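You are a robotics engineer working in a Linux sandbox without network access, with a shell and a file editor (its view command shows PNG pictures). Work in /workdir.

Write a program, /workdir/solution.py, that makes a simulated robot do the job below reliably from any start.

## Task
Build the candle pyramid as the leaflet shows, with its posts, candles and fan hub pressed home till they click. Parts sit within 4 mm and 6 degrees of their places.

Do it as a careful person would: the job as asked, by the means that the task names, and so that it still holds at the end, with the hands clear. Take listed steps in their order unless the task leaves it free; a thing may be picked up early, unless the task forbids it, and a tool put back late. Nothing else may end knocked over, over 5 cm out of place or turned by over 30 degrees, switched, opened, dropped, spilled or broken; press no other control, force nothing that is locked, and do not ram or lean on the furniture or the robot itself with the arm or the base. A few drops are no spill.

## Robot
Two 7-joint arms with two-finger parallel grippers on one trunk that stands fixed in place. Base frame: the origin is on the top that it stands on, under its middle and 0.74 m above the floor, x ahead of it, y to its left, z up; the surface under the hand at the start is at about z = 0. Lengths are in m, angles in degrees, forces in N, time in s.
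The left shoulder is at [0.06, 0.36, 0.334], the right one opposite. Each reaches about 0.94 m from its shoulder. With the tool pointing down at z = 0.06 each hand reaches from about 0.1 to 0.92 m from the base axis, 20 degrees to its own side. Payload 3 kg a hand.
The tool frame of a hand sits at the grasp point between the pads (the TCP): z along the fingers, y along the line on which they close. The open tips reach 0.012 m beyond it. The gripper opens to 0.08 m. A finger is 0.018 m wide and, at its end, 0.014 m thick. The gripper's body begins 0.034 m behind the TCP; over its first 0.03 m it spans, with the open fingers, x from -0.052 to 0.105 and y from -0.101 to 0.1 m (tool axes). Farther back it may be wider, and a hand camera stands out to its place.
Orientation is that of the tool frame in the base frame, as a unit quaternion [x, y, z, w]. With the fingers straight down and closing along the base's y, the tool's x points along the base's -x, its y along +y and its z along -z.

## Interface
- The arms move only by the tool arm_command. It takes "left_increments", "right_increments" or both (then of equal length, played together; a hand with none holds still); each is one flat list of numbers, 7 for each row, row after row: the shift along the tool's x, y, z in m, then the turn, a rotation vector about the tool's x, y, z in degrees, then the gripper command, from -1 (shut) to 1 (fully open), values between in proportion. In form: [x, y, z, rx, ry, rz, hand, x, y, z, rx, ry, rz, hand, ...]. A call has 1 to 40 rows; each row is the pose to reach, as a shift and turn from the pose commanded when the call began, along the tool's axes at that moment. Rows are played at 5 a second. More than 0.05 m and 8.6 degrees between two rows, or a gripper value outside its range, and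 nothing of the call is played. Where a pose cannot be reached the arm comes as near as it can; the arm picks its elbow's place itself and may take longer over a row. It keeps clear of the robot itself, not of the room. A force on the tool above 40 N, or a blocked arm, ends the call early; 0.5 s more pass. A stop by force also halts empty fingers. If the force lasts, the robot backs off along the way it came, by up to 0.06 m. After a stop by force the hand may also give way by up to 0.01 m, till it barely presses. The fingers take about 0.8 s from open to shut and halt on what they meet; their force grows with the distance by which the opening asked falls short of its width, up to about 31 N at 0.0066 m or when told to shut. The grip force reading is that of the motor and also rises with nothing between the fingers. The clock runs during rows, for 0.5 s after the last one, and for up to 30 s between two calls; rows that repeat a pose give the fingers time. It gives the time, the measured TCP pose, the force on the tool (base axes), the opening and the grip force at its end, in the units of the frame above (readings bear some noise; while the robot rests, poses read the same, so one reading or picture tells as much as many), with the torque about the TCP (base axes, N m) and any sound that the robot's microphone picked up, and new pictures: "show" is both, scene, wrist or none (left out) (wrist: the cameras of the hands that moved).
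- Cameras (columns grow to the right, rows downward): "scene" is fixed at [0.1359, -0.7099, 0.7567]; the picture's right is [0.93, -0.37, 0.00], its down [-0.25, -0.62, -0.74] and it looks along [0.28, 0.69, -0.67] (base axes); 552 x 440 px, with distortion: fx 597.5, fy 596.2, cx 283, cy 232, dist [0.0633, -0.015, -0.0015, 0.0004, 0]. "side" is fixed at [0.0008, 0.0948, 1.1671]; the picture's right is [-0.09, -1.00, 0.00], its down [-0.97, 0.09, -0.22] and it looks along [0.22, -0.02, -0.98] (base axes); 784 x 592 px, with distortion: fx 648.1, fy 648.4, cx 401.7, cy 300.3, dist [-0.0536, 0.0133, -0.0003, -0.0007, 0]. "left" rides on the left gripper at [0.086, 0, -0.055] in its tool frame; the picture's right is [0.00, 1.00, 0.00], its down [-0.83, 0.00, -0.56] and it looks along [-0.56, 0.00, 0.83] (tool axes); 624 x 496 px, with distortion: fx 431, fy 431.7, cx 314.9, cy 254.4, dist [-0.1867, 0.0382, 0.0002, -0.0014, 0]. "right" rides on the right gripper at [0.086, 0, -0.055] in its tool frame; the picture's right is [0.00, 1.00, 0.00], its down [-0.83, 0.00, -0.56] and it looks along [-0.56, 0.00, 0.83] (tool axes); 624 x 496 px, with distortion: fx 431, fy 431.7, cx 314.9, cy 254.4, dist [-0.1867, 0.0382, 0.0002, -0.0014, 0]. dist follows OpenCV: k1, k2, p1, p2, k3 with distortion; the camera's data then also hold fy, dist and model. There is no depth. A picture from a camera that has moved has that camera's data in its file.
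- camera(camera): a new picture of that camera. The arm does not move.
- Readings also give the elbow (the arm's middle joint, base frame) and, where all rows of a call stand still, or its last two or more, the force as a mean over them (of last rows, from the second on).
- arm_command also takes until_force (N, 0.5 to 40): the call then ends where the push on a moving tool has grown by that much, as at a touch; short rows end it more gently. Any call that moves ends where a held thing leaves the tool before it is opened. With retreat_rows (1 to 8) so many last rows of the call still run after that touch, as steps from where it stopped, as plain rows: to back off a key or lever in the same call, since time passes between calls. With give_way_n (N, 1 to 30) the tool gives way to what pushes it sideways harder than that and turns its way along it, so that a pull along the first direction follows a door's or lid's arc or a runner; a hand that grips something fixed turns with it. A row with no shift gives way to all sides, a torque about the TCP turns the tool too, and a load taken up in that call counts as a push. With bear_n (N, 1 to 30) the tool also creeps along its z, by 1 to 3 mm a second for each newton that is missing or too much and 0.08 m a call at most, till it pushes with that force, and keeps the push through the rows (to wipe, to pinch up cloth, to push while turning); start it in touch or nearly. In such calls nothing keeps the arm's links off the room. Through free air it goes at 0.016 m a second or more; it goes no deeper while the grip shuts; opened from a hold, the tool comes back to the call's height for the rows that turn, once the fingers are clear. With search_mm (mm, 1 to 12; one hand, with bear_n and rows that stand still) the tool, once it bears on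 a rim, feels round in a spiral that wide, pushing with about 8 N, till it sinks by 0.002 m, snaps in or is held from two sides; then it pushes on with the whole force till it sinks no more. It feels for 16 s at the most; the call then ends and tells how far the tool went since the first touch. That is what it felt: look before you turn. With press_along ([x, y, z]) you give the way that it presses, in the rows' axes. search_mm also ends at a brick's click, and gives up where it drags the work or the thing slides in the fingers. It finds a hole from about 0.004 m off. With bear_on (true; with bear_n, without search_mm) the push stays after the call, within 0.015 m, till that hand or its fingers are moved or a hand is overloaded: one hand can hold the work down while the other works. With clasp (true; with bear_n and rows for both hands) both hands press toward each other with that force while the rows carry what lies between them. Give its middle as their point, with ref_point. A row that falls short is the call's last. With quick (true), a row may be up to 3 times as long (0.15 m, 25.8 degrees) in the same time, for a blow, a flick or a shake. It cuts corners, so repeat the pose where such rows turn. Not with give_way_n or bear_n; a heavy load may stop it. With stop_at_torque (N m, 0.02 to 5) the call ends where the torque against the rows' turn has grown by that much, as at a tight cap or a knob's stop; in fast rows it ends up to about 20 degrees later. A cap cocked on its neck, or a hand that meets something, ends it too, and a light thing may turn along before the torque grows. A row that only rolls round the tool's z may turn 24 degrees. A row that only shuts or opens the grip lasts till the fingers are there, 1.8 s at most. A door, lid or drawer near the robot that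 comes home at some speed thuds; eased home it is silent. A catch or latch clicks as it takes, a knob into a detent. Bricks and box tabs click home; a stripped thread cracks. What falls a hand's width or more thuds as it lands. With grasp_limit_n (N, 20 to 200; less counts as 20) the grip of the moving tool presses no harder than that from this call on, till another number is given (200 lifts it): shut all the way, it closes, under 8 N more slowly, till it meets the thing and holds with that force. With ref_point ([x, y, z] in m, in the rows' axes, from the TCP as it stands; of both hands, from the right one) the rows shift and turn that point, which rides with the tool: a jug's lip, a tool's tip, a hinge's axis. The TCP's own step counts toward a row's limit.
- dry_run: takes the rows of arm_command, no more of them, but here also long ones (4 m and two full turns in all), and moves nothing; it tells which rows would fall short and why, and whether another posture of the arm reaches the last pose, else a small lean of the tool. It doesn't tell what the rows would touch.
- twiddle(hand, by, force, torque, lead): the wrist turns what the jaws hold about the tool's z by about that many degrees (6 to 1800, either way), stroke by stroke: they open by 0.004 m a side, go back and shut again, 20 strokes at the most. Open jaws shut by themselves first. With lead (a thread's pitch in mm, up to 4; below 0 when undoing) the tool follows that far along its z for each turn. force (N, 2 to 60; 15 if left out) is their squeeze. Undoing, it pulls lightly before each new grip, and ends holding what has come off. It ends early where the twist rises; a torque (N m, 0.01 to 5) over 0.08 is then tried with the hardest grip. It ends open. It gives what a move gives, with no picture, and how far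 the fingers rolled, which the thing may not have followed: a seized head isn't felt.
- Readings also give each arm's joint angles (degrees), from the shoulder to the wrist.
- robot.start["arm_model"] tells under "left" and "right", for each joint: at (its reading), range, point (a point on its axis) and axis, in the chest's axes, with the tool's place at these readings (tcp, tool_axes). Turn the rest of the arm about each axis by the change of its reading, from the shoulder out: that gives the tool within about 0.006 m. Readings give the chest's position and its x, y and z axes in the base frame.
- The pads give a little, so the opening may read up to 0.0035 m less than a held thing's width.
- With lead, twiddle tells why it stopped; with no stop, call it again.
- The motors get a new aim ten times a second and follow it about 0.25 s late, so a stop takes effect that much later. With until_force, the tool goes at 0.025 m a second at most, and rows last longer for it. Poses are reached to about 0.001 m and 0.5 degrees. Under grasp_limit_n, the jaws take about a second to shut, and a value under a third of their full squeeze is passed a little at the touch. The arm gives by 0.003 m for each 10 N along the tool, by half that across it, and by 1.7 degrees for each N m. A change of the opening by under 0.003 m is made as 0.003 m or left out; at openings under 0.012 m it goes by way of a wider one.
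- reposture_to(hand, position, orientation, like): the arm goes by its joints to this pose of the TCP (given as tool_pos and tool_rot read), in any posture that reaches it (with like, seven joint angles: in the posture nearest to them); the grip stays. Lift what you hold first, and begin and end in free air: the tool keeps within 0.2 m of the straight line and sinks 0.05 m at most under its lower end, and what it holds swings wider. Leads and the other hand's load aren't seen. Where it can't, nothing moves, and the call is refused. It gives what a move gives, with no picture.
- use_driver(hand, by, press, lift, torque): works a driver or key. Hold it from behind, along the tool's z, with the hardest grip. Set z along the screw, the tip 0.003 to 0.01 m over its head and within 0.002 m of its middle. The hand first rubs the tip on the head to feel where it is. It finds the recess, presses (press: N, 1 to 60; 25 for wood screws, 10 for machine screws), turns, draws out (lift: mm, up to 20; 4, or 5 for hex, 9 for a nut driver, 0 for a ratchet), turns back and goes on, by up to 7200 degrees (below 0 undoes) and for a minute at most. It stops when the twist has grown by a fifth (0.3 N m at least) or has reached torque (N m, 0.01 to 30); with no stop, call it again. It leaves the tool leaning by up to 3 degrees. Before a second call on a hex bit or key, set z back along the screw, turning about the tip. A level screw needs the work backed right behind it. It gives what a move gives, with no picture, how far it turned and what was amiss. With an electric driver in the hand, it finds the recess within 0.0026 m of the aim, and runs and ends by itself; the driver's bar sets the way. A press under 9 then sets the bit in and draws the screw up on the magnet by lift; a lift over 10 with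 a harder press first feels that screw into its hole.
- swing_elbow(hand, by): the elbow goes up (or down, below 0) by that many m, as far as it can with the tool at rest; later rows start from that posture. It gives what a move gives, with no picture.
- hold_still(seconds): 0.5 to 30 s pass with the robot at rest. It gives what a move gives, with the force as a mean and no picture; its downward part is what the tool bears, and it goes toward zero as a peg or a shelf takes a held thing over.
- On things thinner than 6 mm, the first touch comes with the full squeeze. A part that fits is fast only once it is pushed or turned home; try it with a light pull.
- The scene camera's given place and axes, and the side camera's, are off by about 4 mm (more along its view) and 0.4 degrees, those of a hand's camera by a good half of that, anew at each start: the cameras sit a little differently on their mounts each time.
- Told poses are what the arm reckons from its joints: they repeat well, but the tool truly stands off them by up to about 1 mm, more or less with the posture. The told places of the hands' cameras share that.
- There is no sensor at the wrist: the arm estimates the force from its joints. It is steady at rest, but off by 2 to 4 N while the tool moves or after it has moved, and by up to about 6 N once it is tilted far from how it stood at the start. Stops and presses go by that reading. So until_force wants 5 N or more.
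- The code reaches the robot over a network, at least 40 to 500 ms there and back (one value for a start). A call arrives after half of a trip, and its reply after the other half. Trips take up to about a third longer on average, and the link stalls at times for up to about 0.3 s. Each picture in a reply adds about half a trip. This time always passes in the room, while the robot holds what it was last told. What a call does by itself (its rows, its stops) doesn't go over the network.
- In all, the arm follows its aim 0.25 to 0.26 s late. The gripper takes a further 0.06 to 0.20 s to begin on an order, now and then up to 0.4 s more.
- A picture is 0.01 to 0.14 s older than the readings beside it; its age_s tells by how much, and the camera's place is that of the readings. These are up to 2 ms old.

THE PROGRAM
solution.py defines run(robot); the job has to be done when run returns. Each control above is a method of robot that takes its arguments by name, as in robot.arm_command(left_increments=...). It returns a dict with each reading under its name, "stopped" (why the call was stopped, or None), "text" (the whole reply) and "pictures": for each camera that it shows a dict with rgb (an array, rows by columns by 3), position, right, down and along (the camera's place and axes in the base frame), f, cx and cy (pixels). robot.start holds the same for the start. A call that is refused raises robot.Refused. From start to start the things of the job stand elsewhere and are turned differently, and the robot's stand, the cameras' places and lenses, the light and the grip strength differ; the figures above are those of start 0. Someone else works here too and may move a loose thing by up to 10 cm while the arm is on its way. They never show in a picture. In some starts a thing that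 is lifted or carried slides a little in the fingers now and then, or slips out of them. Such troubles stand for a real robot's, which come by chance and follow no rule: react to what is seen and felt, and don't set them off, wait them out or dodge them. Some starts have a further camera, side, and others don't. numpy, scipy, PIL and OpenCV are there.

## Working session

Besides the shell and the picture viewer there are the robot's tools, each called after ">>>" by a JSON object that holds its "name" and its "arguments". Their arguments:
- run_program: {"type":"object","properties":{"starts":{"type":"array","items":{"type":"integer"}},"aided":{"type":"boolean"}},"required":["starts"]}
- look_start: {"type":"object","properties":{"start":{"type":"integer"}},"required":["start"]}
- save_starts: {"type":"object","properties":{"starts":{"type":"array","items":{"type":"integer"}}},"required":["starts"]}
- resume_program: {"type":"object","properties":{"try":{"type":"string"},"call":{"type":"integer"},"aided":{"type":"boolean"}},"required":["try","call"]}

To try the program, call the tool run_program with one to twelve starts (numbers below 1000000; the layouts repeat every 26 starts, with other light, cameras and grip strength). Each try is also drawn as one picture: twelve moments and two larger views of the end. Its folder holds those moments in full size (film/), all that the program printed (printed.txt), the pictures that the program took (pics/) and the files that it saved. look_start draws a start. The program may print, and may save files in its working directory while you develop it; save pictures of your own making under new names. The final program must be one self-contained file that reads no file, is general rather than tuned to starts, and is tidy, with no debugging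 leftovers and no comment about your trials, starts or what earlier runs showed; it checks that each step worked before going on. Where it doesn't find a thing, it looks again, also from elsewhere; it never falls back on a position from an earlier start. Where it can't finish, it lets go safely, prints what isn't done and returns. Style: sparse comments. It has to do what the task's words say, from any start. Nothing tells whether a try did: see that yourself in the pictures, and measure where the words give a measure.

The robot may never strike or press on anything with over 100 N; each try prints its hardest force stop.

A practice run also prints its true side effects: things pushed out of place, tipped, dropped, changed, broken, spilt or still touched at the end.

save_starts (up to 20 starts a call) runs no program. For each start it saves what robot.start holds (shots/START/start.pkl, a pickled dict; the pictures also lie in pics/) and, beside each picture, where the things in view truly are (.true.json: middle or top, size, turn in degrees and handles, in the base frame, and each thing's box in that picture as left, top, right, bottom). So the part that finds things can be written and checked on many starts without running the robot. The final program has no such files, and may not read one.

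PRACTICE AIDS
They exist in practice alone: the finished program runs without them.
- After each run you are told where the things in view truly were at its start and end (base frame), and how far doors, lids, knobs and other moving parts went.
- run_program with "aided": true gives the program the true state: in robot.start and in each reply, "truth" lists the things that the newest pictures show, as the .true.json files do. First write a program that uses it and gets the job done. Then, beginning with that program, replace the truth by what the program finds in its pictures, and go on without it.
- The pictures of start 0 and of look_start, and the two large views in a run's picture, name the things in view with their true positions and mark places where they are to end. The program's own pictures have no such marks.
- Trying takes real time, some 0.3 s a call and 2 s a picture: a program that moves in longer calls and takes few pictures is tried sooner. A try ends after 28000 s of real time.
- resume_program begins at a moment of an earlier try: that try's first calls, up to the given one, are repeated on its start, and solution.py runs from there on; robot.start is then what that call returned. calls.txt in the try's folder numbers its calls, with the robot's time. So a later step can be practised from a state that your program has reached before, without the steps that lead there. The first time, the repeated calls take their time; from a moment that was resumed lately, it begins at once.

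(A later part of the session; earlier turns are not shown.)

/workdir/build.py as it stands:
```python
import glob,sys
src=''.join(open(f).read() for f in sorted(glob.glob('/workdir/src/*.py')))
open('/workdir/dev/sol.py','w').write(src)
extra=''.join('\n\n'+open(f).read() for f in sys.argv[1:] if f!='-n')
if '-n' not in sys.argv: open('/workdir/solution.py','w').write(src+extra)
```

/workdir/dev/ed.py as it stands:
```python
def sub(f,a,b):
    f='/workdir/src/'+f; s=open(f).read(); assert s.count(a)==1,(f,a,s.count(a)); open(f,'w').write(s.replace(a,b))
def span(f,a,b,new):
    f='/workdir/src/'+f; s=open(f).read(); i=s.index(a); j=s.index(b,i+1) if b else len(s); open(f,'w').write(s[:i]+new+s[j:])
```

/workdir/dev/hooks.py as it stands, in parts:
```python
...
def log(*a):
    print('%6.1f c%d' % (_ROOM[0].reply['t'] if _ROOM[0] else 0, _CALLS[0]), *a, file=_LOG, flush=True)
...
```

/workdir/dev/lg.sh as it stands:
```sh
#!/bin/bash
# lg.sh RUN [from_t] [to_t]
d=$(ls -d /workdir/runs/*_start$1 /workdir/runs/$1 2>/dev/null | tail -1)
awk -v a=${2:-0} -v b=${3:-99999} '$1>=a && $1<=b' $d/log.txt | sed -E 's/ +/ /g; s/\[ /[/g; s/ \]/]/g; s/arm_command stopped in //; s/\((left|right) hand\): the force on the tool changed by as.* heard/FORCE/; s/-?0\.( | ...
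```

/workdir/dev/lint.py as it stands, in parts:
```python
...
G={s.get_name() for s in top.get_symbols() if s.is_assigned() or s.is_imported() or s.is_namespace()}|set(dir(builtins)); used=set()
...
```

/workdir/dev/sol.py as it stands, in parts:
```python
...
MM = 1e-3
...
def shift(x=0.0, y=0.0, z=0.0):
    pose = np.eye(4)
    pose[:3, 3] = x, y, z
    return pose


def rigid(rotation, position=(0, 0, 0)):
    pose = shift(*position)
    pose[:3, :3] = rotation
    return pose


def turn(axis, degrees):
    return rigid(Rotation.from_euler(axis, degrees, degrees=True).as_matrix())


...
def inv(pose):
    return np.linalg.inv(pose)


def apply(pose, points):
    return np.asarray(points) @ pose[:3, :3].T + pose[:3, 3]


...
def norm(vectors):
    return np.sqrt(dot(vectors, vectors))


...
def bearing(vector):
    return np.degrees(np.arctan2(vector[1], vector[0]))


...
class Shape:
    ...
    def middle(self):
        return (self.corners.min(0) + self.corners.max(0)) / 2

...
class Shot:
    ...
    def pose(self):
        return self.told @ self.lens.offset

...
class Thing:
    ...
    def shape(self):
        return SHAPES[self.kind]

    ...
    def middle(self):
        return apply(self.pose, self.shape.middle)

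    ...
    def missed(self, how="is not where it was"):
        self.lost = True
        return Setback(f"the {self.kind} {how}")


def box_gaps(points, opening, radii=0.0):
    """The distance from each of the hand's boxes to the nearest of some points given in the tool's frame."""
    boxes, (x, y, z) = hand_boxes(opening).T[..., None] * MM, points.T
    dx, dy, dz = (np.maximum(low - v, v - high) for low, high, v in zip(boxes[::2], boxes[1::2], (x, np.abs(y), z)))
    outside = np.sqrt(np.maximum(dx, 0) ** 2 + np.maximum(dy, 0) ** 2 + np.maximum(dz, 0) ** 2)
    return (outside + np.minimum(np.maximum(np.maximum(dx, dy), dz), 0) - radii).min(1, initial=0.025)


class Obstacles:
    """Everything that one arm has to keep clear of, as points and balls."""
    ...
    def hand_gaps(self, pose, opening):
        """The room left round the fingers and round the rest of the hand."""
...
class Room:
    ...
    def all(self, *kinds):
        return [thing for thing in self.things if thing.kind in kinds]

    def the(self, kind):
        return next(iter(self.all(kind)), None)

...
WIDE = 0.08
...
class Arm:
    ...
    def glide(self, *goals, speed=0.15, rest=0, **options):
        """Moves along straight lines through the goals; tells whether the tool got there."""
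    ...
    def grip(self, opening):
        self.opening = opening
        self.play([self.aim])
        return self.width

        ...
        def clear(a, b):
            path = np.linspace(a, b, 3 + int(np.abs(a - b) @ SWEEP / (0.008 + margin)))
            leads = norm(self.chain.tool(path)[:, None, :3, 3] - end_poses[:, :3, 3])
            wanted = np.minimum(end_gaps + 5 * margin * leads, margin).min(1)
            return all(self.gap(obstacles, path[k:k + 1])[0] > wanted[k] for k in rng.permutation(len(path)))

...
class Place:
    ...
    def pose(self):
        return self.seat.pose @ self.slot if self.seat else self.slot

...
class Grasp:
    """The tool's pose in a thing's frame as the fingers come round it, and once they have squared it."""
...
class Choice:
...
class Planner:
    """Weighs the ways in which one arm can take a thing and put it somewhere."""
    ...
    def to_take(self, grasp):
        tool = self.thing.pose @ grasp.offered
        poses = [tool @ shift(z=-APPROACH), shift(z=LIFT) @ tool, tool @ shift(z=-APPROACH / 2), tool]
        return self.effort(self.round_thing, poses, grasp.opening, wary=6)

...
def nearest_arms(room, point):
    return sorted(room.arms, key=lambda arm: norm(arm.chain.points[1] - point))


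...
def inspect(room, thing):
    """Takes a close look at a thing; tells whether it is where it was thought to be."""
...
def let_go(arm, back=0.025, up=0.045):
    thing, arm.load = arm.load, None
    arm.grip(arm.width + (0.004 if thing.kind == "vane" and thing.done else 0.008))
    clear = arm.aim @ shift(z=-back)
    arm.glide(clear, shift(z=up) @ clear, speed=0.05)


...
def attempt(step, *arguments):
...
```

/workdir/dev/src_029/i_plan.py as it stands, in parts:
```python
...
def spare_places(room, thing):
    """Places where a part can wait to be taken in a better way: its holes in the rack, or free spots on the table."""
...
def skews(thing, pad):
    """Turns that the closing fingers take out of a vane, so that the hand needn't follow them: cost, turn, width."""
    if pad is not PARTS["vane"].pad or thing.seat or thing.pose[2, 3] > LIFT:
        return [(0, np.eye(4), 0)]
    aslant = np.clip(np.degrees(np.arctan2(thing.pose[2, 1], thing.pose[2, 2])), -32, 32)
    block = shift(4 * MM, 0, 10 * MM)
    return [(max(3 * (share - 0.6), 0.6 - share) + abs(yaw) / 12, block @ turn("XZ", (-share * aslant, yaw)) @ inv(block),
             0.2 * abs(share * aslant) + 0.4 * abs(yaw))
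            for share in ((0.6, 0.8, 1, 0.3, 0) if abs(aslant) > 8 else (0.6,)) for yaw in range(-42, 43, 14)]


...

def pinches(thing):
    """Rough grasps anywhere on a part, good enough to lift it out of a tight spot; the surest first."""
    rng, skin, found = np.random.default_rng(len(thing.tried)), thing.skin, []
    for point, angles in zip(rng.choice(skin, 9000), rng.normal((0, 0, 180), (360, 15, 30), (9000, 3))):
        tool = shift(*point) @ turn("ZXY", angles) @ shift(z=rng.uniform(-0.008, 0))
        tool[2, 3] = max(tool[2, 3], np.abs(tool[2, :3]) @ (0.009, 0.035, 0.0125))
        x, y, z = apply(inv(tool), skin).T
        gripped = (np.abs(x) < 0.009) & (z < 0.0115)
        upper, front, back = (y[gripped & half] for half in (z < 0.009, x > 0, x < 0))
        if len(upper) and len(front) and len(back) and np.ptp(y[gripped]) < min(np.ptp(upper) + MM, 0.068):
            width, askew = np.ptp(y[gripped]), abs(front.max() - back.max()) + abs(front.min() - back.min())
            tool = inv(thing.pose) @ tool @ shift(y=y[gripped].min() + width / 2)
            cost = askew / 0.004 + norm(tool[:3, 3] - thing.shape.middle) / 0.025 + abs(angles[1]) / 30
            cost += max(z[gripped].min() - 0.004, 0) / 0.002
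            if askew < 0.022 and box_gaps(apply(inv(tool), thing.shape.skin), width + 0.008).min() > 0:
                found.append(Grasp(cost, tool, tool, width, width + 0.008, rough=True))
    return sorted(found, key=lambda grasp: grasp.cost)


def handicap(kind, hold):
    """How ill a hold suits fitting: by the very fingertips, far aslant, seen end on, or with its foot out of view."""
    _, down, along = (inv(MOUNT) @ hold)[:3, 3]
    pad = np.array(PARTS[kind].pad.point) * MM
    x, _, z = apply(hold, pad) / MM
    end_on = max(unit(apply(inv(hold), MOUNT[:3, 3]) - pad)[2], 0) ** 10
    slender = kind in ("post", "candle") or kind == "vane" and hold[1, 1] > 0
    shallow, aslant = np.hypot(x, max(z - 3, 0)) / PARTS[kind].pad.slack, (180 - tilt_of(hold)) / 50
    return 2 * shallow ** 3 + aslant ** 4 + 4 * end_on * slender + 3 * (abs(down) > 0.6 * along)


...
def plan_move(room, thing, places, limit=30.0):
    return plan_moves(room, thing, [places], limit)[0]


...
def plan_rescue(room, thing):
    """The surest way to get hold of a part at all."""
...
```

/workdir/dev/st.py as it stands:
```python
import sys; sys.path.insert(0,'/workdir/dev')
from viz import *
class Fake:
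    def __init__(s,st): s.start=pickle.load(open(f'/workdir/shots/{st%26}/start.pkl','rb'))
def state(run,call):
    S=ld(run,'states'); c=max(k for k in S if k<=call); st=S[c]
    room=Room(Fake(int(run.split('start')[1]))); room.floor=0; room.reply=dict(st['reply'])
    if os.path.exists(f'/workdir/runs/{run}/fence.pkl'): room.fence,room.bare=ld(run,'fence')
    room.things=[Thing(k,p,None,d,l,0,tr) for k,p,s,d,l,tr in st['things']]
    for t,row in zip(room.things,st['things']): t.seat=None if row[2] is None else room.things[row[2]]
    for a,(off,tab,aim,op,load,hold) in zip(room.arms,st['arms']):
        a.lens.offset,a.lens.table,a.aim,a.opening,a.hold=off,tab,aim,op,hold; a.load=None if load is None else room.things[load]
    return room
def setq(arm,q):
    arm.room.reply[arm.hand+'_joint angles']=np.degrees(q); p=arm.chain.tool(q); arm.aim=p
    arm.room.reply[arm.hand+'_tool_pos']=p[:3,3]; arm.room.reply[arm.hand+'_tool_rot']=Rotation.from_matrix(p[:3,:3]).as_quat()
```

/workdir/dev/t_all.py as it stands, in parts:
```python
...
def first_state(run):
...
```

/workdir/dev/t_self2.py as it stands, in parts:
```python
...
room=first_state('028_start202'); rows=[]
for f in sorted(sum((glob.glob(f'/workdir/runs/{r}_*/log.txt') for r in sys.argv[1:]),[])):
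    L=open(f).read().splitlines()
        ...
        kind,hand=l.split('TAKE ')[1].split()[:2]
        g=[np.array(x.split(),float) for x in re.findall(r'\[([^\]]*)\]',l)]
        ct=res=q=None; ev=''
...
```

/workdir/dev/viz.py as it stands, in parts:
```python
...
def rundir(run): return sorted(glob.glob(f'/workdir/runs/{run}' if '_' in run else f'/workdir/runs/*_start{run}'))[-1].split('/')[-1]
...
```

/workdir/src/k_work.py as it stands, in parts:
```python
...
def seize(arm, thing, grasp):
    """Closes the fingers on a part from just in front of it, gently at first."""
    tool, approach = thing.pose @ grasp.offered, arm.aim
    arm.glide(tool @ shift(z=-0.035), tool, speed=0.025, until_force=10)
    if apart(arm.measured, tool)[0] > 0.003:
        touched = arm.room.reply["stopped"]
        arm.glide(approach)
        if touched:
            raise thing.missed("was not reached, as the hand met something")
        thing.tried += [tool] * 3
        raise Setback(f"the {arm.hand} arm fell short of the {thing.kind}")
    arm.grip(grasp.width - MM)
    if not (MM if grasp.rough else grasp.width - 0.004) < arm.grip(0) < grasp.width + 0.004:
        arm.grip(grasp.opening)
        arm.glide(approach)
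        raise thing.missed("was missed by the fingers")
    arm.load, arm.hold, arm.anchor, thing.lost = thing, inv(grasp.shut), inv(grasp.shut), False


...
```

```bash
cd /workdir; for s in 229 47 21; do echo == $s; dev/lg.sh 032_start$s | grep -E "TAKE|grip|SETBACK|hold|there|inspect| ! " | head -32; done
```

```text
== 229
 139.6 c54 f0 inspect vane [20, 21] q0.61 d [0.4 -0.3 -0.5 -0.6 0.1 0] -> [189.7 -270.6 10.7] [-70.4 10.8 -28.2]
 139.6 c54 take TAKE vane left cost 8.6 grasp [5.3 -4.1 15.3] [130.7 9.6 159.1] open 46 to None
 171.7 c57 grip 46.4 -> 46.0
 178.8 c61 f1 check_there vane [22] q0.57 d [-0.3 -1.7 -1.2 -1.3 -0.6 0.2] -> [187.7 -270.9 10.6] [-69.9 10.4 -29.4]
 184.6 c63 grip 11.0 -> 11.2
 185.8 c64 grip 0.0 -> 0.0
 187.7 c65 grip 46.4 -> 46.6
 189.2 c66 SETBACK the vane was missed by the fingers
 205.8 c74 f2 inspect vane [23, 24] q0.63 d [1.9 -8.4 -4.4 -1. -4. 7.8] -> [179.5 -276. 10.5] [-61. 10.8 -28.8]
 212.3 c78 f3 inspect vane [25, 26] q0.63 d [0.1 0.1 -0.3 -0.1 -0.2 -0.1] -> [179.5 -276.1 10.2] [-60.9 10.5 -28.9]
 212.3 c78 take TAKE vane right cost 8.3 grasp [7.5 2.1 17.] [-134.8 -24. 173.] open 43 to None
 237.0 c79 grip 42.5 -> 43.0
 239.3 c81 f4 check_there vane [27] q0.64 d [-0.1 0.1 -0.7 0.1 -0.4 0] -> [179.2 -276. 9.6] [-60.8 10.2 -28.8]
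 245.1 c83 grip 11.0 -> 18.7
 246.2 c84 grip 0.0 -> 18.6
 248.4 c85 grip 42.5 -> 43.0
 249.8 c86 SETBACK the vane was missed by the fingers
 254.8 c90 f5 inspect vane [28, 29] q0.12 REJECTED d [3.6 5.1 16.8 177.4 1.2 4.3] -> [193. -274.9 21.1] [-58.7 8.2 149.]
 287.0 c102 f6 inspect vane [34, 35] q0.65 d [0 0.2 -0.5 0.1 0.1 0] -> [185.3 -279.3 10.7] [-43. 10.4 -28.4]
 293.3 c106 f7 inspect vane [36, 37] q0.66 d [-0.2 0.1 -0.7 0.4 -0.4 -0.1] -> [184.9 -279.2 10.1] [-43. 10 -27.9]
 293.3 c106 take TAKE vane left cost 6.2 grasp [6.8 0.5 17.1] [-152.3 3.9 172.6] open 37 to None
 315.6 c109 grip 36.9 -> 36.6
 323.2 c113 f8 check_there vane [38] q0.65 d [0 0.2 -0.5 -0.7 -0.1 0.1] -> [184.8 -279.2 9.6] [-42.9 10 -28.6]
 329.5 c115 grip 11.0 -> 13.8
 330.8 c116 grip 0.0 -> 13.2
 333.4 c118 f9 hold vane [39] q0.36 d [-5.1 1.6 -7.1 2.5 -3.5 -0.8] -> pad [6. 0.5 9.8] pitch -3.6 roll 2.4 w 11.1
 339.9 c121 f10 hold vane [40] q0.37 d [-0.1 0.7 0.3 0.7 0 -0.2] -> pad [6.1 0.4 9.7] pitch -3.5 roll 3.1 w 11.1
 349.1 c124 grip 19.1 -> 19.1
 368.4 c133 f11 inspect vane [41, 42] q0.61 d [0.5 -0.5 0 -0.5 0 0.1] -> [285.5 -315.1 11.2] [-95.2 11. -29.3]
 368.4 c133 take TAKE vane right cost 3.1 grasp [7.2 -1.1 16.9] [0 0 -171.2] open 26 to None
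 375.1 c134 grip 25.8 -> 26.0
 379.1 c136 f12 check_there vane [43] q0.66 d [-0.7 0.2 -1.1 0.1 0 -0.3] -> [285.2 -314.2 10.4] [-95.4 10.8 -29.2]
== 47
 142.3 c54 f0 inspect vane [20, 21] q0.65 d [0.5 0 -0.7 -1. -0.1 0.2] -> [188. -269.4 10.8] [-70.3 10.7 -28.8]
 142.3 c54 take TAKE vane left cost 8.6 grasp [5.3 -4.2 15.2] [130.7 9.2 158.8] open 47 to None
 172.3 c57 grip 46.6 -> 46.9
 179.8 c61 f1 check_there vane [22] q0.55 d [1.6 -0.6 -0.2 -1. -0.4 0.2] -> [187.9 -271.2 10.6] [-69.9 10.4 -29.7]
 185.8 c63 grip 11.0 -> 10.9
 187.0 c64 grip 0.0 -> 0.0
 188.5 c65 grip 46.6 -> 46.9
 189.9 c66 SETBACK the vane was missed by the fingers
 203.8 c74 f2 inspect vane [23, 24] q0.03 REJECTED d [-3.5 -2.4 -1. 1.3 1.2 0.9] -> [184.4 -268.9 11.5] [-69.7 11.8 -28.3]
 238.0 c87 f3 inspect vane [29, 30] q0.61 d [0.3 0.3 -0.1 -1.3 0.1 0] -> [148.1 -288.6 11.6] [-72. 10.9 -29.5]
 246.2 c93 f4 inspect vane [31, 32] q0.60 d [-0.1 -0.1 -0.1 0.1 0.1 -0.1] -> [148. -288.6 11.5] [-72.1 10.9 -29.4]
 246.2 c93 SETBACK no grasp takes the vane to its place
 268.0 c99 f5 inspect vane [33, 34] q0.61 d [0.1 0.1 0.1 -0.2 -0.2 0.2] -> [148.2 -288.5 11.6] [-71.8 10.9 -29.6]
 268.0 c99 SETBACK no grasp takes the vane to its place
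 290.4 c105 f6 inspect vane [35, 36] q0.60 d [0.2 -0.1 -0.5 0.1 -0.1 -0.1] -> [147.9 -288.8 11.2] [-71.9 10.7 -29.5]
 290.4 c105 SETBACK no grasp takes the vane to its place
 314.1 c111 f7 inspect vane [37, 38] q0.62 d [-0.2 0 -0.2 -0.3 -0.1 0.1] -> [147.7 -288.6 11.] [-71.8 10.7 -29.7]
 314.1 c111 SETBACK no grasp takes the vane to its place
 338.0 c117 f8 inspect vane [39, 40] q0.61 d [0.1 0.1 0.5 0.2 0.2 -0.1] -> [148.1 -288.6 11.4] [-71.9 10.8 -29.5]
 338.0 c117 SETBACK no grasp takes the vane to its place
 360.7 c123 f9 inspect vane [41, 42] q0.61 d [-0.1 -0.1 -0.1 0 0 0.1] -> [148. -288.6 11.4] [-71.9 10.9 -29.5]
 360.7 c123 SETBACK no grasp takes the vane to its place
 386.6 c128 f10 inspect vane [43, 44] q0.64 d [0.1 0.9 -0.7 1.7 -0.7 -0.4] -> [284.4 -313.6 10.6] [-95.3 10 -27.4]
 386.6 c128 take TAKE vane right cost 3.5 grasp [7.2 -1. 16.9] [0 0 -171.8] open 26 to None
 396.0 c129 grip 25.6 -> 25.9
 401.4 c132 f11 check_there vane [45] q0.68 d [-0.6 -0.1 0 -0.4 0 0] -> [284.3 -313.1 10.7] [-95.3 10 -27.8]
 406.6 c134 grip 11.0 -> 12.9
 407.8 c135 grip 0.0 -> 11.5
 409.6 c137 f12 hold vane [46] q0.58 d [0.2 -0.3 1. -0.9 -0.6 -0.2] -> pad [1. -0.1 1.6] pitch 0.7 roll 0.6 w 11.5
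 417.3 c139 f13 hold vane [47] q0.55 d [-0.7 0 0.3 0.2 0.2 0] -> pad [0.9 0 1.5] pitch 0.6 roll 0.4 w 11.5
 425.3 c142 grip 19.5 -> 19.6
== 21
 145.3 c55 f0 inspect vane [20, 21] q0.52 d [-0.6 -3. 3.3 -0.5 1.1 0.3] -> [188.5 -269.2 11.7] [-70.6 11.7 -27.4]
 145.3 c55 take TAKE vane left cost 8.5 grasp [5.3 -4.1 15.3] [130.8 10.2 159.6] open 46 to None
 177.9 c58 grip 46.3 -> 46.0
 185.4 c62 f1 check_there vane [22] q0.58 d [1.1 -0.3 -0.8 -1.7 -1.1 -0.1] -> [188.2 -270.3 10.9] [-70.1 10.7 -29.1]
 192.3 c64 grip 11.0 -> 13.1
 194.9 c65 grip 0.0 -> 11.3
 196.9 c67 f2 hold vane [23] q0.55 d [5. 0.5 4.8 0.7 0.6 -0.1] -> pad [-6.3 0.3 1.2] pitch 30.5 roll 0.8 w 11.5
 204.3 c70 f3 hold vane [24] q0.54 d [-0.4 -0.1 0.5 0.4 38.8 0.7] -> pad [-8. 0.3 10.8] pitch 69.3 roll 0.6 w 11.3
 204.3 c70 SETBACK the vane slid in the fingers
 209.2 c72 f4 hold vane [25] q0.44 d [0.5 -0.8 0.2 0 0.1 0] -> pad [-8.4 0.3 11.] pitch 69.4 roll 0.4 w 11.3
 220.3 c75 grip 19.3 -> 19.1
 222.8 c76 SETBACK the vane was laid down, since it could not be fitted as it was held
 237.5 c83 f5 inspect vane [26, 27] q0.25 REJECTED d [3.3 7.6 -4.5 1.3 -4.8 -3.7] -> [575. -222.8 56.4] [-47.5 41.4 -26.1]
 272.5 c96 f6 inspect vane [32, 33] q0.67 d [-0.1 -0.5 -1. 0.5 0.2 0.4] -> [565.2 -208.4 9.5] [-50 10.3 -28.6]
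 284.2 c101 f7 inspect vane [34, 35] q0.51 d [-0.2 -2.2 -0.2 4.1 0.9 0.5] -> [283.7 -313.4 10.2] [-95.4 11.1 -26.8]
 284.2 c101 take TAKE vane right cost 3.5 grasp [7.2 -1. 16.9] [0 0 -172.] open 26 to None
 292.1 c102 grip 25.6 -> 25.5
 297.9 c105 f8 check_there vane [36] q0.65 d [1. 0.4 -0.6 -0.6 -0.7 -0.1] -> [283.7 -314.2 9.3] [-95.2 10.4 -27.4]
 304.5 c107 grip 11.0 -> 13.3
 305.8 c108 grip 0.0 -> 12.2
 307.8 c110 f9 hold vane [37] q0.59 d [-0.8 0.5 -0.1 0.4 -1.1 0.1] -> pad [-0.2 -0.2 2.5] pitch 1.2 roll -0.2 w 11.7
 316.1 c112 f10 hold vane [38] q0.63 d [0.8 -0.3 -0.3 0 0.1 -0.1] -> pad [-0.2 -0.2 2.5] pitch 1.1 roll -0.2 w 11.7
 325.6 c115 grip 19.7 -> 19.8
```

```bash
cd /workdir/dev; cat > t_yaw.py <<'EOF'
from st import *
import re
def pose_of(p,a): return shift(*np.array(p)*MM)@turn('ZYX',a)
rows=[]
for f in sorted(sum((glob.glob(f'/workdir/runs/{r}_*/log.txt') for r in sys.argv[1:]),[])):
    L=open(f).read().splitlines()
    for i,l in enumerate(L):
        if 'TAKE vane' not in l: continue
        g=[np.array(x.split(),float) for x in re.findall(r'\[([^\]]*)\]',l)]; G=pose_of(*g[:2])
        y=G[:3,1]*np.sign(G[1,1]); yaw=np.degrees(np.arcsin(-y[0])); roll=np.degrees(np.arctan2(y[2],y[1]))
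        if abs(yaw)<10: continue
        res=next((m for m in L[i+1:i+30] if 'hold vane' in m or 'SETBACK' in m),'')
        ct=next((m for m in L[i+1:i+30] if '_there vane' in m),None)
        p=[np.array(x.split(),float) for x in re.findall(r'\[([^\]]*)\]',ct)][-2:] if ct else None
        T=pose_of(*p)@G if p else G
        nxt=next((m for m in L[i+1:i+90] if 'TAKE' in m or 'SETBACK' in m),'')
        rows.append((round(yaw),round(roll),'rev' if G[1,1]>0 else 'fwd',g[0].tolist(),'z%.0f'%(T[2,3]/MM),f.split('/')[-2],l.split()[0],re.sub(r' +',' ',res.split('->')[-1].split('SETBACK')[-1]),'|',nxt.split('SETBACK')[-1] if 'SETBACK' in nxt and nxt!=res else ''))
for r in sorted(rows): print(*r)
EOF
python t_yaw.py 025 027 028 029 032
```

```text
-90 0 rev [0.0, 0.8, -13.4] z29 028_start194 1285.8  pad [-5.3 7.1 26.4] pitch 171.0 roll 0.4 w 5.1 |  the vane slid in the fingers
-53 89 rev [-4.1, -3.0, 16.8] z27 027_start177 1806.0  pad [-5.2 7.5 9.2] pitch -47.8 roll -37.4 w 19.7 |  the vane was laid down, since it could not be fitted as it was held
-42 17 fwd [2.7, -1.5, 18.9] z27 029_start229 1676.7  the vane was not reached, as the hand met something | 
-42 17 fwd [2.7, -1.5, 18.9] z27 029_start229 1763.0  the vane was not reached, as the hand met something | 
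-42 17 fwd [2.7, -1.5, 18.9] z27 029_start229 1845.3  the vane was not reached, as the hand met something | 
-42 17 fwd [2.7, -1.5, 18.9] z27 029_start229 1929.0  the vane was not reached, as the hand met something | 
-42 18 rev [6.4, -4.2, 16.0] z25 028_start204 1061.1  pad [-3.7 -0.1 -4.8] pitch -7.5 roll -0.2 w 11.4 | 
-42 22 rev [5.8, -4.1, 15.8] z25 029_start229 1156.1  the vane was missed by the fingers | 
-42 25 fwd [7.0, -5.3, 15.1] z25 032_start206 147.8  pad [ 4.6 0.2 10. ] pitch 20.6 roll 2.8 w 10.7 | 
-42 25 rev [7.0, -5.3, 15.2] z24 028_start206 1154.5  the vane was missed by the fingers | 
-42 27 rev [5.3, -4.1, 15.3] z25 032_start21 145.3  pad [-6.3 0.3 1.2] pitch 30.5 roll 0.8 w 11.5 |  the vane slid in the fingers
-42 28 rev [5.3, -4.1, 15.3] z25 032_start229 139.6  the vane was missed by the fingers | 
-42 29 rev [5.3, -4.2, 15.2] z25 032_start47 142.3  the vane was missed by the fingers | 
-28 15 fwd [7.5, -3.5, 16.2] z27 029_start231 1140.2  pad [ 5.1 -0.5 2.2] pitch 4.8 roll 1.7 w 11.2 | 
-28 18 fwd [6.8, -3.6, 16.2] z26 028_start199 141.9  pad [ 3.6 -0.2 2. ] pitch -0.3 roll 1.2 w 11.3 | 
-28 21 fwd [4.9, -3.2, 17.1] z26 027_start177 1299.4  the right arm found no way to [ 0.3 -0.7 0.5] | 
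-28 21 rev [4.9, -3.2, 17.1] z26 027_start177 1427.4  pad [ 3.2 -0.1 12.5] pitch 36.1 roll -2.5 w 10.6 |  the vane slipped out of the fingers
-28 22 rev [4.9, -3.3, 17.0] z26 027_start177 1266.1  the right arm found no way to [ 0.3 -0.7 0.5] | 
-28 30 fwd [7.5, -5.1, 15.0] z24 027_start166 132.6  pad [-0.3 0.2 -0.8] pitch 18.0 roll 0.3 w 11.6 |  the vane slid in the fingers
-27 27 rev [57.7, 8.1, 1.7] z13 027_start177 2102.1  the vane was not reached, as the hand met something | 
-14 24 rev [8.6, -3.7, 15.6] z25 029_start218 205.5  pad [-0.3 0. 2.4] pitch -30.7 roll -0.9 w 11.7 | 
-14 32 fwd [7.1, -4.4, 15.5] z25 025_start133 231.3  pad [-0.5 0.5 8.5] pitch 3.2 roll 0.8 w 11.0 | 
14 18 rev [7.1, -1.4, 16.9] z24 028_start204 1003.5  pad [-0.5 -0.3 2.1] pitch -4.1 roll 1.5 w 11.8 | 
14 30 rev [7.1, -2.8, 16.5] z25 029_start218 1292.7  pad [-1.6 0.2 7.7] pitch -7.8 roll 0.7 w 11.1 | 
14 31 fwd [4.6, -2.7, 14.8] z22 032_start183 129.3  pad [ 1. -0.1 3.2] pitch -53.2 roll -0.2 w 12.2 | 
28 0 rev [6.8, 1.5, 19.7] z26 027_start177 1336.6  the vane was not reached, as the hand met something | 
28 8 rev [6.8, 0.5, 17.1] z23 032_start229 293.3  pad [6. 0.5 9.8] pitch -3.6 roll 2.4 w 11.1 | 
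28 17 fwd [6.8, -0.7, 17.1] z24 028_start202 1236.5  the vane was not reached, as the hand met something | 
28 18 fwd [4.9, -1.9, 17.5] z25 029_start224 1228.2  the vane was missed by the fingers | 
28 18 fwd [6.8, -0.7, 17.1] z24 028_start202 1040.3  the vane was not reached, as the hand met something | 
28 18 fwd [6.8, -0.7, 17.1] z24 028_start202 1088.2  the vane was not reached, as the hand met something | 
28 18 rev [6.1, -1.0, 16.9] z24 029_start224 1316.3  pad [-5.3 -0.1 1.2] pitch 31.9 roll 0.0 w 11.5 | 
28 18 rev [8.1, 0.1, 17.0] z24 028_start202 1384.1  pad [-0.3 0. 2.1] pitch -36.1 roll 0.2 w 11.8 |  the vane did not go in
28 19 fwd [4.5, -1.5, 15.3] z23 032_start224 131.9  pad [5.2 0.1 2. ] pitch -51.2 roll -1.8 w 12.0 | 
28 25 fwd [4.9, -2.9, 17.2] z25 028_start183 1187.9  pad [1.8 0.1 3.7] pitch -23.3 roll 0.1 w 11.5 | 
28 32 rev [6.1, -2.7, 16.5] z25 028_start206 1373.8  pad [-4.4 -0. 1. ] pitch 9.8 roll 0.0 w 11.2 | 
42 0 fwd [5.8, 1.6, 16.9] z23 028_start202 1185.4  the vane was not reached, as the hand met something | 
42 0 fwd [5.8, 1.6, 16.9] z23 028_start202 1335.2  the vane was not reached, as the hand met something | 
42 0 rev [7.0, 2.7, 16.9] z24 029_start229 1593.4  the vane was not reached, as the hand met something | 
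42 0 rev [7.2, 2.9, 18.2] z24 029_start229 1284.1  the vane was not reached, as the hand met something | 
42 0 rev [7.2, 2.9, 18.2] z24 029_start229 1360.3  the vane was not reached, as the hand met something | 
42 0 rev [7.2, 2.9, 18.2] z24 029_start229 1437.3  the vane was not reached, as the hand met something | 
42 0 rev [7.2, 2.9, 18.2] z24 029_start229 1513.3  the vane was not reached, as the hand met something | 
42 9 rev [7.5, 2.1, 17.0] z22 032_start229 212.3  the vane was missed by the fingers | 
42 18 rev [7.5, 1.0, 17.2] z23 032_start202 144.4  pad [-4.5 0.2 -3.6] pitch -37.8 roll -0.3 w 11.8 | 
42 26 fwd [5.8, -1.5, 16.9] z24 028_start206 1283.1  the vane was not reached, as the hand met something | 
42 29 fwd [6.4, -1.6, 17.2] z24 028_start202 1286.7  the vane was not reached, as the hand met something | 
42 30 fwd [6.4, -1.6, 17.1] z24 028_start202 1133.9  the vane was not reached, as the hand met something | 
42 30 rev [5.8, -2.0, 16.8] z24 029_start224 1118.1  the vane was not reached, as the hand met something | 
42 30 rev [5.8, -2.0, 16.8] z24 029_start224 1172.2  the vane was not reached, as the hand met something | 
42 32 rev [5.8, -2.3, 16.7] z25 028_start183 1051.7  the vane was not reached, as the hand met something | 
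42 32 rev [5.8, -2.3, 16.7] z25 028_start183 1123.4  the vane was not reached, as the hand met something | 
48 -19 rev [-1.1, -0.8, 21.4] z30 029_start229 2344.2  the vane was not reached, as the hand met something | 
50 -18 rev [-0.4, -1.0, 18.8] z28 029_start229 2430.7  the vane was not reached, as the hand met something | 
50 15 rev [4.0, -3.5, 18.3] z28 029_start229 2262.3  the vane was not reached, as the hand met something | 
59 -66 fwd [-2.1, -6.7, 14.7] z27 029_start229 2176.2  the vane was not reached, as the hand met something | 
64 -83 fwd [-1.9, 4.0, 19.0] z25 029_start229 2097.0  the vane was not reached, as the hand met something | 
70 -30 fwd [-1.0, -9.2, 16.6] z29 028_start201 195.1  pad [-1.7 5.5 18.5] pitch -92.3 roll -11.2 w 13.6 |  the vane slid in the fingers
72 -59 fwd [-0.7, -7.1, 20.4] z32 029_start229 2013.1  the vane was not reached, as the hand met something | 
75 -22 fwd [0.3, -6.2, 19.1] z30 027_start177 1725.9  the vane was not reached, as the hand met something | 
```

```bash
cd /workdir && cat > dev/x7.py <<'EOF'
_grip = Arm.grip; _W = []
def _gr(self, opening):
    w = _grip(self, opening); _W.append(round(w * 1000, 1)); return w
Arm.grip = _gr
def deep(thing, yaw, xv, lean, tip, flip):
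    p = apply(thing.pose, (xv * MM, 0, 8 * MM)); skin = thing.skin
    tool = shift(*p) @ turn('z', bearing(thing.pose[:, 0]) + yaw) @ turn('x', lean) @ turn('ZY', (flip, 180))
    low = np.abs(tool[2, :3]) @ (0.009, 0.035, 0.0115) + tip * MM
    tool = tool @ shift(z=(low - tool[2, 3]) / tool[2, 2])
    x, y, z = apply(inv(tool), skin).T; g = (np.abs(x) < 0.009) & (z < 0.0115); w = np.ptp(y[g])
    tool = inv(thing.pose) @ tool @ shift(y=y[g].min() + w / 2)
    return Grasp(0, tool, tool, w, min(w + 0.008, 0.08), rough=True)
def build(room):
    rng = np.random.default_rng(int(room.the('base').pose[0, 3] * 1e7)); t0 = time.time()
    def roomy(t):
        o = np.vstack([u.skin for u in room.things if u is not t]); return min(norm((o - t.pose[:3, 3])[:, :2]).min(), 0.1) - abs(t.middle[0] - 0.45) * 0.1
    while time.time() - t0 < 780:
        thing = max((t for t in room.all('vane') if not t.lost and not t.seat and t.pose[2, 2] > 0.5), key=roomy)
        if not inspect(room, thing) and not attempt(find_again, room, thing): thing.lost = True
        if thing.lost or thing.pose[2, 2] < 0.5: print('  lost or upside down'); continue
        for n in range(30):
            yaw, xv, lean = rng.choice([-60, -45, -45, 45, 60]), rng.choice([5, 11]), rng.choice([-15, 0, 15])
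            opts = [(*Planner(a, thing).to_take(g), a, g) for a in nearest_arms(room, thing.middle)[:1] for g in (deep(thing, yaw, xv, lean, 2.5, f) for f in (0, 180))]
            cost, q, arm, g = min(opts, key=lambda o: o[0])
            if cost < 9: break
        else: thing.lost = True; continue
        _W.clear(); before = thing.pose
        ok = attempt(take, thing, Choice(cost, q, arm, g))
        if ok:
            ok = attempt(lambda: arm.glide(shift(0.03, 0, 0.03) @ arm.aim, shift(z=0.001) @ before @ g.shut))
            w = arm.width
            if arm.load: let_go(arm)
            thing.pose = shift(*before[:3, 3]) @ turn('z', yaw * (w < 0.017)) @ rigid(before[:3, :3])
        print('yaw', yaw, 'x', xv, 'lean', lean, 'OK' if ok else 'FAIL', _W, flush=True)
EOF
python build.py dev/hooks.py dev/x7.py
```

```text
(no output)
```

>>> {"name": "run_program", "arguments": {"starts": [226,233], "aided": true}}

```text
start 226: the program crashed; ended at 614 s after 324 calls; force stops 3, the hardest at 40 N; side effects: none; picture: runs/033_start226/film.png
truly, at the start (base frame, m): pyramid base middle [0.49, -0.05, 0.011], turned 90.0 degrees; tree turntable middle [0.514, -0.387, 0.09], turned 20.0 degrees; three-armed bridge middle [0.4, -0.473, 0.011], turned -175.0 degrees; fan vane middle [0.437, 0.321, 0.008], turned 84.0 degrees; fan vane middle [0.346, 0.112, 0.008], turned -163.0 degrees; fan vane middle [0.325, 0.288, 0.008], turned -120.0 degrees; fan vane middle [0.504, 0.111, 0.008], turned -92.0 degrees; fan vane middle [0.644, 0.116, 0.008], turned 178.0 degrees; fan vane middle [0.621, 0.274, 0.008], turned 176.0 degrees; turned post middle [0.62, -0.316, 0.085], turned 78.0 degrees; turned post middle [0.631, -0.267, 0.085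], turned 78.0 degrees; turned post middle [0.641, -0.218, 0.085], turned 78.0 degrees; candle middle [0.669, -0.326, 0.049], turned 78.0 degrees; candle middle [0.68, -0.277, 0.049], turned 78.0 degrees; candle middle [0.69, -0.228, 0.049], turned 78.0 degrees; fan hub middle [0.692, -0.082, 0.027], turned 143.0 degrees
truly, at the end (base frame, m): pyramid base middle [0.49, -0.05, 0.011], turned 90.0 degrees; tree turntable middle [0.514, -0.387, 0.09], turned 20.0 degrees; three-armed bridge middle [0.4, -0.473, 0.011], turned -175.0 degrees; fan vane middle [0.456, 0.314, 0.008], turned 21.0 degrees; fan vane middle [0.352, 0.137, 0.008], turned 165.0 degrees; fan vane middle [0.35, 0.272, 0.008], turned -102.0 degrees; fan vane middle [0.42, 0.115, 0.008], turned -146.0 degrees; fan vane middle [0.594, 0.154, 0.008], turned 169.0 degrees; fan vane middle [0.588, 0.32, 0.008], turned 139.0 degrees; turned post middle [0.62, -0.316, 0.085], turned 78.0 degrees; turned post middle [0.631, -0.267, 0.085], turned 78.0 degrees; turned post middle [0.641, -0.218, 0.085], turned 78.0 degrees; candle middle [0.669, -0.326, 0.049], turned 78.0 degrees; candle middle [0.68, -0.277, 0.049], turned 78.0 degrees; candle middle [0.69, -0.228, 0.049], turned 78.0 degrees; fan hub middle [0.692, -0.082, 0.027], turned 143.0 degrees
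yaw -45 x 11 lean 0 OK [54.0, 45.0, 11.3, 19.4]
yaw 45 x 11 lean 0 OK [51.3, 42.3, 11.4, 19.4]
yaw 45 x 5 lean -15 OK [34.4, 25.9, 11.4, 19.2]
yaw -45 x 5 lean 0 OK [47.2, 38.2, 11.3, 19.4]
yaw -45 x 5 lean 15 OK [38.4, 29.4, 20.4, 28.4]
Setback: the vane was missed by the fingers.
yaw -60 x 5 lean 0 FAIL [71.6, 62.6, 0.0, 71.1]
yaw -45 x 5 lean 15 OK [42.1, 33.1, 11.3, 19.4]
Setback: the vane was missed by the fingers.
yaw -60 x 5 lean 0 FAIL [71.2, 62.1, 0.0, 70.9]
yaw -60 x 11 lean 15 OK [42.9, 34.2, 21.1, 22.2]
Setback: the vane was missed by the fingers.
yaw -60 x 5 lean 15 FAIL [58.2, 49.2, 0.0, 58.7]
Setback: the vane was missed by the fingers.
yaw -45 x 11 lean 15 FAIL [45.6, 36.7, 0.0, 46.2]
yaw -45 x 5 lean -15 OK [43.2, 35.2, 11.6, 19.5]
yaw 60 x 5 lean -15 OK [37.5, 29.1, 17.8, 25.9]
Setback: the vane was missed by the fingers.
yaw -60 x 11 lean 0 FAIL [79.8, 73.8, 0.0, 79.6]
yaw -45 x 11 lean 0 OK [53.6, 44.5, 11.4, 19.4]
Setback: the vane was missed by the fingers.
yaw -45 x 11 lean 15 FAIL [45.3, 36.2, 0.0, 44.9]
Traceback (most recent call last):
  File "solution.py", line 2166, in run
    try: _run(robot)
         ~~~~^^^^^^^
  File "solution.py", line 2081, in run
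    build(room)
    ~~~~~^^^^^^
  File "solution.py", line 2213, in build
    thing = max((t for t in room.all('vane') if not t.lost and not t.seat and t.pose[2, 2] > 0.5), key=roomy)
ValueError: max() iterable argument is empty

start 233: the program ran to its end; ended at 813 s after 382 calls; force stops 0; side effects: none; picture: runs/033_start233/film.png
truly, at the start (base frame, m): pyramid base middle [0.516, 0.068, 0.011], turned 87.0 degrees; tree turntable middle [0.471, -0.153, 0.104], turned 102.0 degrees; three-armed bridge middle [0.417, -0.376, 0.011], turned 111.0 degrees; fan vane middle [0.661, 0.317, 0.008], turned -7.0 degrees; fan vane middle [0.365, 0.466, 0.008], turned 169.0 degrees; fan vane middle [0.314, 0.341, 0.008], turned -57.0 degrees; fan vane middle [0.699, 0.055, 0.008], turned -78.0 degrees; fan vane middle [0.414, 0.287, 0.03], turned 93.0 degrees; fan vane middle [0.549, 0.481, 0.008], turned 123.0 degrees; turned post middle [0.544, -0.214, 0.085], turned 82.0 degrees; turned post middle [0.551, -0.164, 0.085], turned 82.0 degrees; turned post middle [0.557, -0.114, 0.085], turned 82.0 degrees; candle middle [0.594, -0.22, 0.049], turned 82.0 degrees; candle middle [0.6, -0.171, 0.049], turned 82.0 degrees; candle middle [0.607, -0.121, 0.049], turned 82.0 degrees; fan hub middle [0.792, 0.127, 0.027], turned -86.0 degrees
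truly, at the end (base frame, m): pyramid base middle [0.516, 0.068, 0.011], turned 87.0 degrees; tree turntable middle [0.471, -0.153, 0.104], turned 102.0 degrees; three-armed bridge middle [0.417, -0.376, 0.011], turned 111.0 degrees; fan vane middle [0.661, 0.317, 0.008], turned -7.0 degrees; fan vane middle [0.332, 0.419, 0.008], turned -137.0 degrees; fan vane middle [0.313, 0.34, 0.008], turned -56.0 degrees; fan vane middle [0.699, 0.055, 0.008], turned -78.0 degrees; fan vane middle [0.414, 0.287, 0.03], turned 93.0 degrees; fan vane middle [0.464, 0.501, 0.008], turned -154.0 degrees; turned post middle [0.544, -0.214, 0.085], turned 82.0 degrees; turned post middle [0.551, -0.164, 0.085], turned 82.0 degrees; turned post middle [0.557, -0.114, 0.085], turned 82.0 degrees; candle middle [0.594, -0.22, 0.049], turned 82.0 degrees; candle middle [0.6, -0.171, 0.049], turned 82.0 degrees; candle middle [0.607, -0.121, 0.049], turned 82.0 degrees; fan hub middle [0.792, 0.127, 0.027], turned -86.0 degrees
yaw -45 x 5 lean 15 OK [38.4, 29.4, 20.5, 28.5]
yaw -45 x 5 lean 15 OK [37.8, 28.5, 23.0, 31.0]
yaw 45 x 5 lean 0 OK [43.8, 33.9, 11.5, 19.5]
yaw -45 x 11 lean 15 OK [40.6, 32.0, 21.4, 28.8]
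yaw -60 x 11 lean 15 OK [40.6, 32.0, 21.8, 28.2]
yaw -60 x 11 lean 0 OK [80.0, 73.9, 11.5, 19.5]
yaw 45 x 11 lean 0 OK [51.5, 42.6, 11.8, 19.8]
yaw 60 x 5 lean -15 OK [36.5, 29.1, 19.2, 26.2]
yaw -45 x 11 lean 0 OK [54.4, 45.4, 11.5, 18.6]
  lost or upside down
yaw 45 x 11 lean -15 OK [34.6, 26.6, 14.1, 19.5]
yaw 60 x 11 lean 0 OK [79.4, 70.4, 11.5, 19.5]
yaw 45 x 5 lean 15 OK [44.5, 35.5, 23.0, 31.4]
yaw 45 x 5 lean 15 OK [45.1, 36.2, 22.4, 30.4]
yaw 60 x 5 lean -15 OK [36.5, 28.5, 18.2, 26.2]
yaw -45 x 11 lean 0 OK [54.1, 45.1, 11.5, 19.5]
yaw 45 x 5 lean 0 OK [43.5, 34.6, 11.5, 19.5]
yaw -45 x 5 lean 0 OK [47.7, 38.7, 11.5, 19.5]
yaw 45 x 11 lean 0 OK [51.5, 42.6, 11.5, 19.8]
Not fitted: turntable, post, post, post, bridge, candle, candle, candle, hub, vane, vane, vane, vane, vane, vane.
```

```bash
cd /workdir/dev; python - <<'EOF'
from ed import *
sub('i_plan.py','for yaw in range(-42, 43, 14)]','for yaw in range(-28, 29, 14)]')
span('i_plan.py','def pinches(thing):','def handicap','''def pinches(thing, count=30000):
    """Rough grasps anywhere on a part, good enough to lift it out of a tight spot; the surest first."""
    rng, skin, found = np.random.default_rng(len(thing.tried)), thing.skin, []
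    for point, angles in zip(rng.choice(skin, count), rng.normal((0, 0, 180), (360, 15, 30), (count, 3))):
        tool = shift(*point) @ turn("ZXY", angles) @ shift(z=rng.uniform(-0.008, 0.008))
        lowest = np.abs(tool[2, :3]) @ (0.009, 0.04, 0.0135)
        tool[2, 3] = max(tool[2, 3], lowest)
        x, y, z = apply(inv(tool), skin).T
        gripped = (np.abs(x) < 0.009) & (z < 0.0115)
        upper, front, back = (y[gripped & half] for half in (z < 0.009, x > 0.003, x < -0.003))
        if len(upper) and len(front) and len(back) and np.ptp(y[gripped]) < min(np.ptp(upper) + MM, 0.068):
            width, askew = np.ptp(y[gripped]), abs(front.max() - back.max()) + abs(front.min() - back.min())
            beneath = min(tool[2, 3] - lowest + abs(tool[2, 1]) * width, 0.015)  # where a pushed part may escape
            tool = inv(thing.pose) @ tool @ shift(y=y[gripped].min() + width / 2)
            cost = askew / 0.016 * (1 + beneath / 0.003) + norm(tool[:3, 3] - thing.shape.middle) / 0.025
            cost += abs(angles[1]) / 30 + max(z[gripped].min() - 0.004, 0) / 0.002
            if askew < 0.036 and box_gaps(apply(inv(tool), thing.shape.skin), width + 0.008).min() > 0:
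                found.append(Grasp(cost, tool, tool, width, width + 0.008, rough=True))
    return sorted(found, key=lambda grasp: grasp.cost)


''')
sub('k_work.py','''        arm.grip(grasp.opening)
        arm.glide(approach)
        raise thing.missed("was missed''','''        if arm.width > MM:
            arm.grip(min(arm.width + 0.008, WIDE))
        arm.glide(approach)
        raise thing.missed("was missed''')
EOF
cd .. && python build.py && python dev/lint.py && cat > dev/t_foot3.py <<'EOF'
from t_all import *
def show(c,th):
    if not c.arm: return 'NONE'
    tool=th.pose@c.grasp.offered; G=c.grasp.offered; y=G[:3,1]*np.sign(G[1,1])
    return '%s %.1f (g%.1f) x%.0f z%.0f yaw %.0f lean %.0f pitch %.0f w %.0f gaps %s'%(c.arm.hand[0],c.cost,c.grasp.cost,G[0,3]/MM,tool[2,3]/MM,np.degrees(np.arcsin(-y[0])),np.degrees(np.arcsin(tool[2,1]*np.sign(G[1,1]))),np.degrees(np.arcsin(tool[2,0])),c.grasp.width/MM,np.round(np.array(Obstacles(c.arm,[th]).hand_gaps(tool,c.grasp.opening))/MM))
for r in sys.argv[1:]:
    room=first_state(rundir(r))
    near = lambda t: min(norm((t.pose[:3, 3] - a.chain.column[0])[:2]) for a in room.arms)
    for th in room.all('vane'):
        if th.seat or near(th)>0.2: continue
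        t=time.time(); c=plan_move(room,th,spare_places(room,th)); t1=time.time(); d=plan_rescue(room,th)
        print(r,'%.3f'%near(th),show(c,th),' | ',show(d,th),'%.0fs %.0fs'%(t1-t,time.time()-t1),flush=True)
EOF
cd dev; (python t_foot3.py 029_start229 028_start202 028_start206 028_start183 028_start204 > /tmp/a & python t_foot3.py 029_start224 028_start201 029_start231 027_start177 028_start196 > /tmp/b & wait); cat /tmp/a /tmp/b
```

```text
unused ['run'] long []
029_start229 0.150 l 9.4 (g5.8) x5 z27 yaw -28 lean -10 pitch -23 w 12 gaps [7. 3.]  |  l 3.9 (g2.4) x-1 z25 yaw 58 lean -18 pitch -1 w 22 gaps [ 5. 13.] 5s 10s
028_start202 0.122 NONE  |  r 6.1 (g1.3) x58 z15 yaw 14 lean 1 pitch -4 w 42 gaps [2. 8.] 4s 13s
028_start202 0.167 l 2.7 (g1.2) x7 z26 yaw -0 lean -0 pitch -11 w 12 gaps [13. 25.]  |  l 2.0 (g1.2) x33 z17 yaw -10 lean 3 pitch -8 w 28 gaps [ 3. 25.] 1s 16s
028_start206 0.175 l 11.2 (g5.6) x8 z25 yaw -28 lean -5 pitch 39 w 12 gaps [ 8. 18.]  |  l 4.2 (g2.4) x40 z17 yaw -37 lean 2 pitch -11 w 46 gaps [ 2. 13.] 5s 15s
028_start183 0.164 r 8.5 (g5.7) x5 z25 yaw 28 lean -0 pitch 48 w 12 gaps [10. 15.]  |  l 4.7 (g2.9) x-1 z27 yaw 62 lean -17 pitch 33 w 20 gaps [ 4. 12.] 5s 12s
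029_start224 0.176 r 8.0 (g5.1) x5 z25 yaw 28 lean -5 pitch 45 w 12 gaps [ 7. 17.]  |  r 5.3 (g3.3) x-5 z25 yaw 25 lean -2 pitch 57 w 19 gaps [10.  4.] 6s 16s
028_start201 0.103 NONE  |  r 4.8 (g0.9) x43 z16 yaw -5 lean 1 pitch 50 w 32 gaps [2. 3.] 2s 12s
029_start231 0.181 l 2.7 (g1.6) x6 z26 yaw -0 lean -12 pitch -4 w 12 gaps [ 8. 25.]  |  l 2.5 (g2.1) x1 z20 yaw -3 lean -6 pitch -17 w 18 gaps [ 4. 25.] 3s 12s
029_start231 0.179 r 7.1 (g3.6) x8 z28 yaw -28 lean -8 pitch -6 w 12 gaps [11. 21.]  |  r 5.1 (g3.2) x19 z29 yaw 1 lean 21 pitch 29 w 16 gaps [ 7. 10.] 8s 35s
027_start177 0.149 l 9.8 (g5.8) x5 z25 yaw -28 lean -5 pitch 35 w 12 gaps [8. 6.]  |  l 4.0 (g2.4) x-1 z25 yaw 58 lean -18 pitch -1 w 22 gaps [ 5. 13.] 5s 11s
028_start196 0.194 r 4.5 (g0.0) x7 z26 yaw -0 lean -12 pitch -11 w 12 gaps [4. 8.]  |  l 2.6 (g2.1) x1 z20 yaw -3 lean -6 pitch -17 w 18 gaps [ 4. 11.] 6s 14s
```

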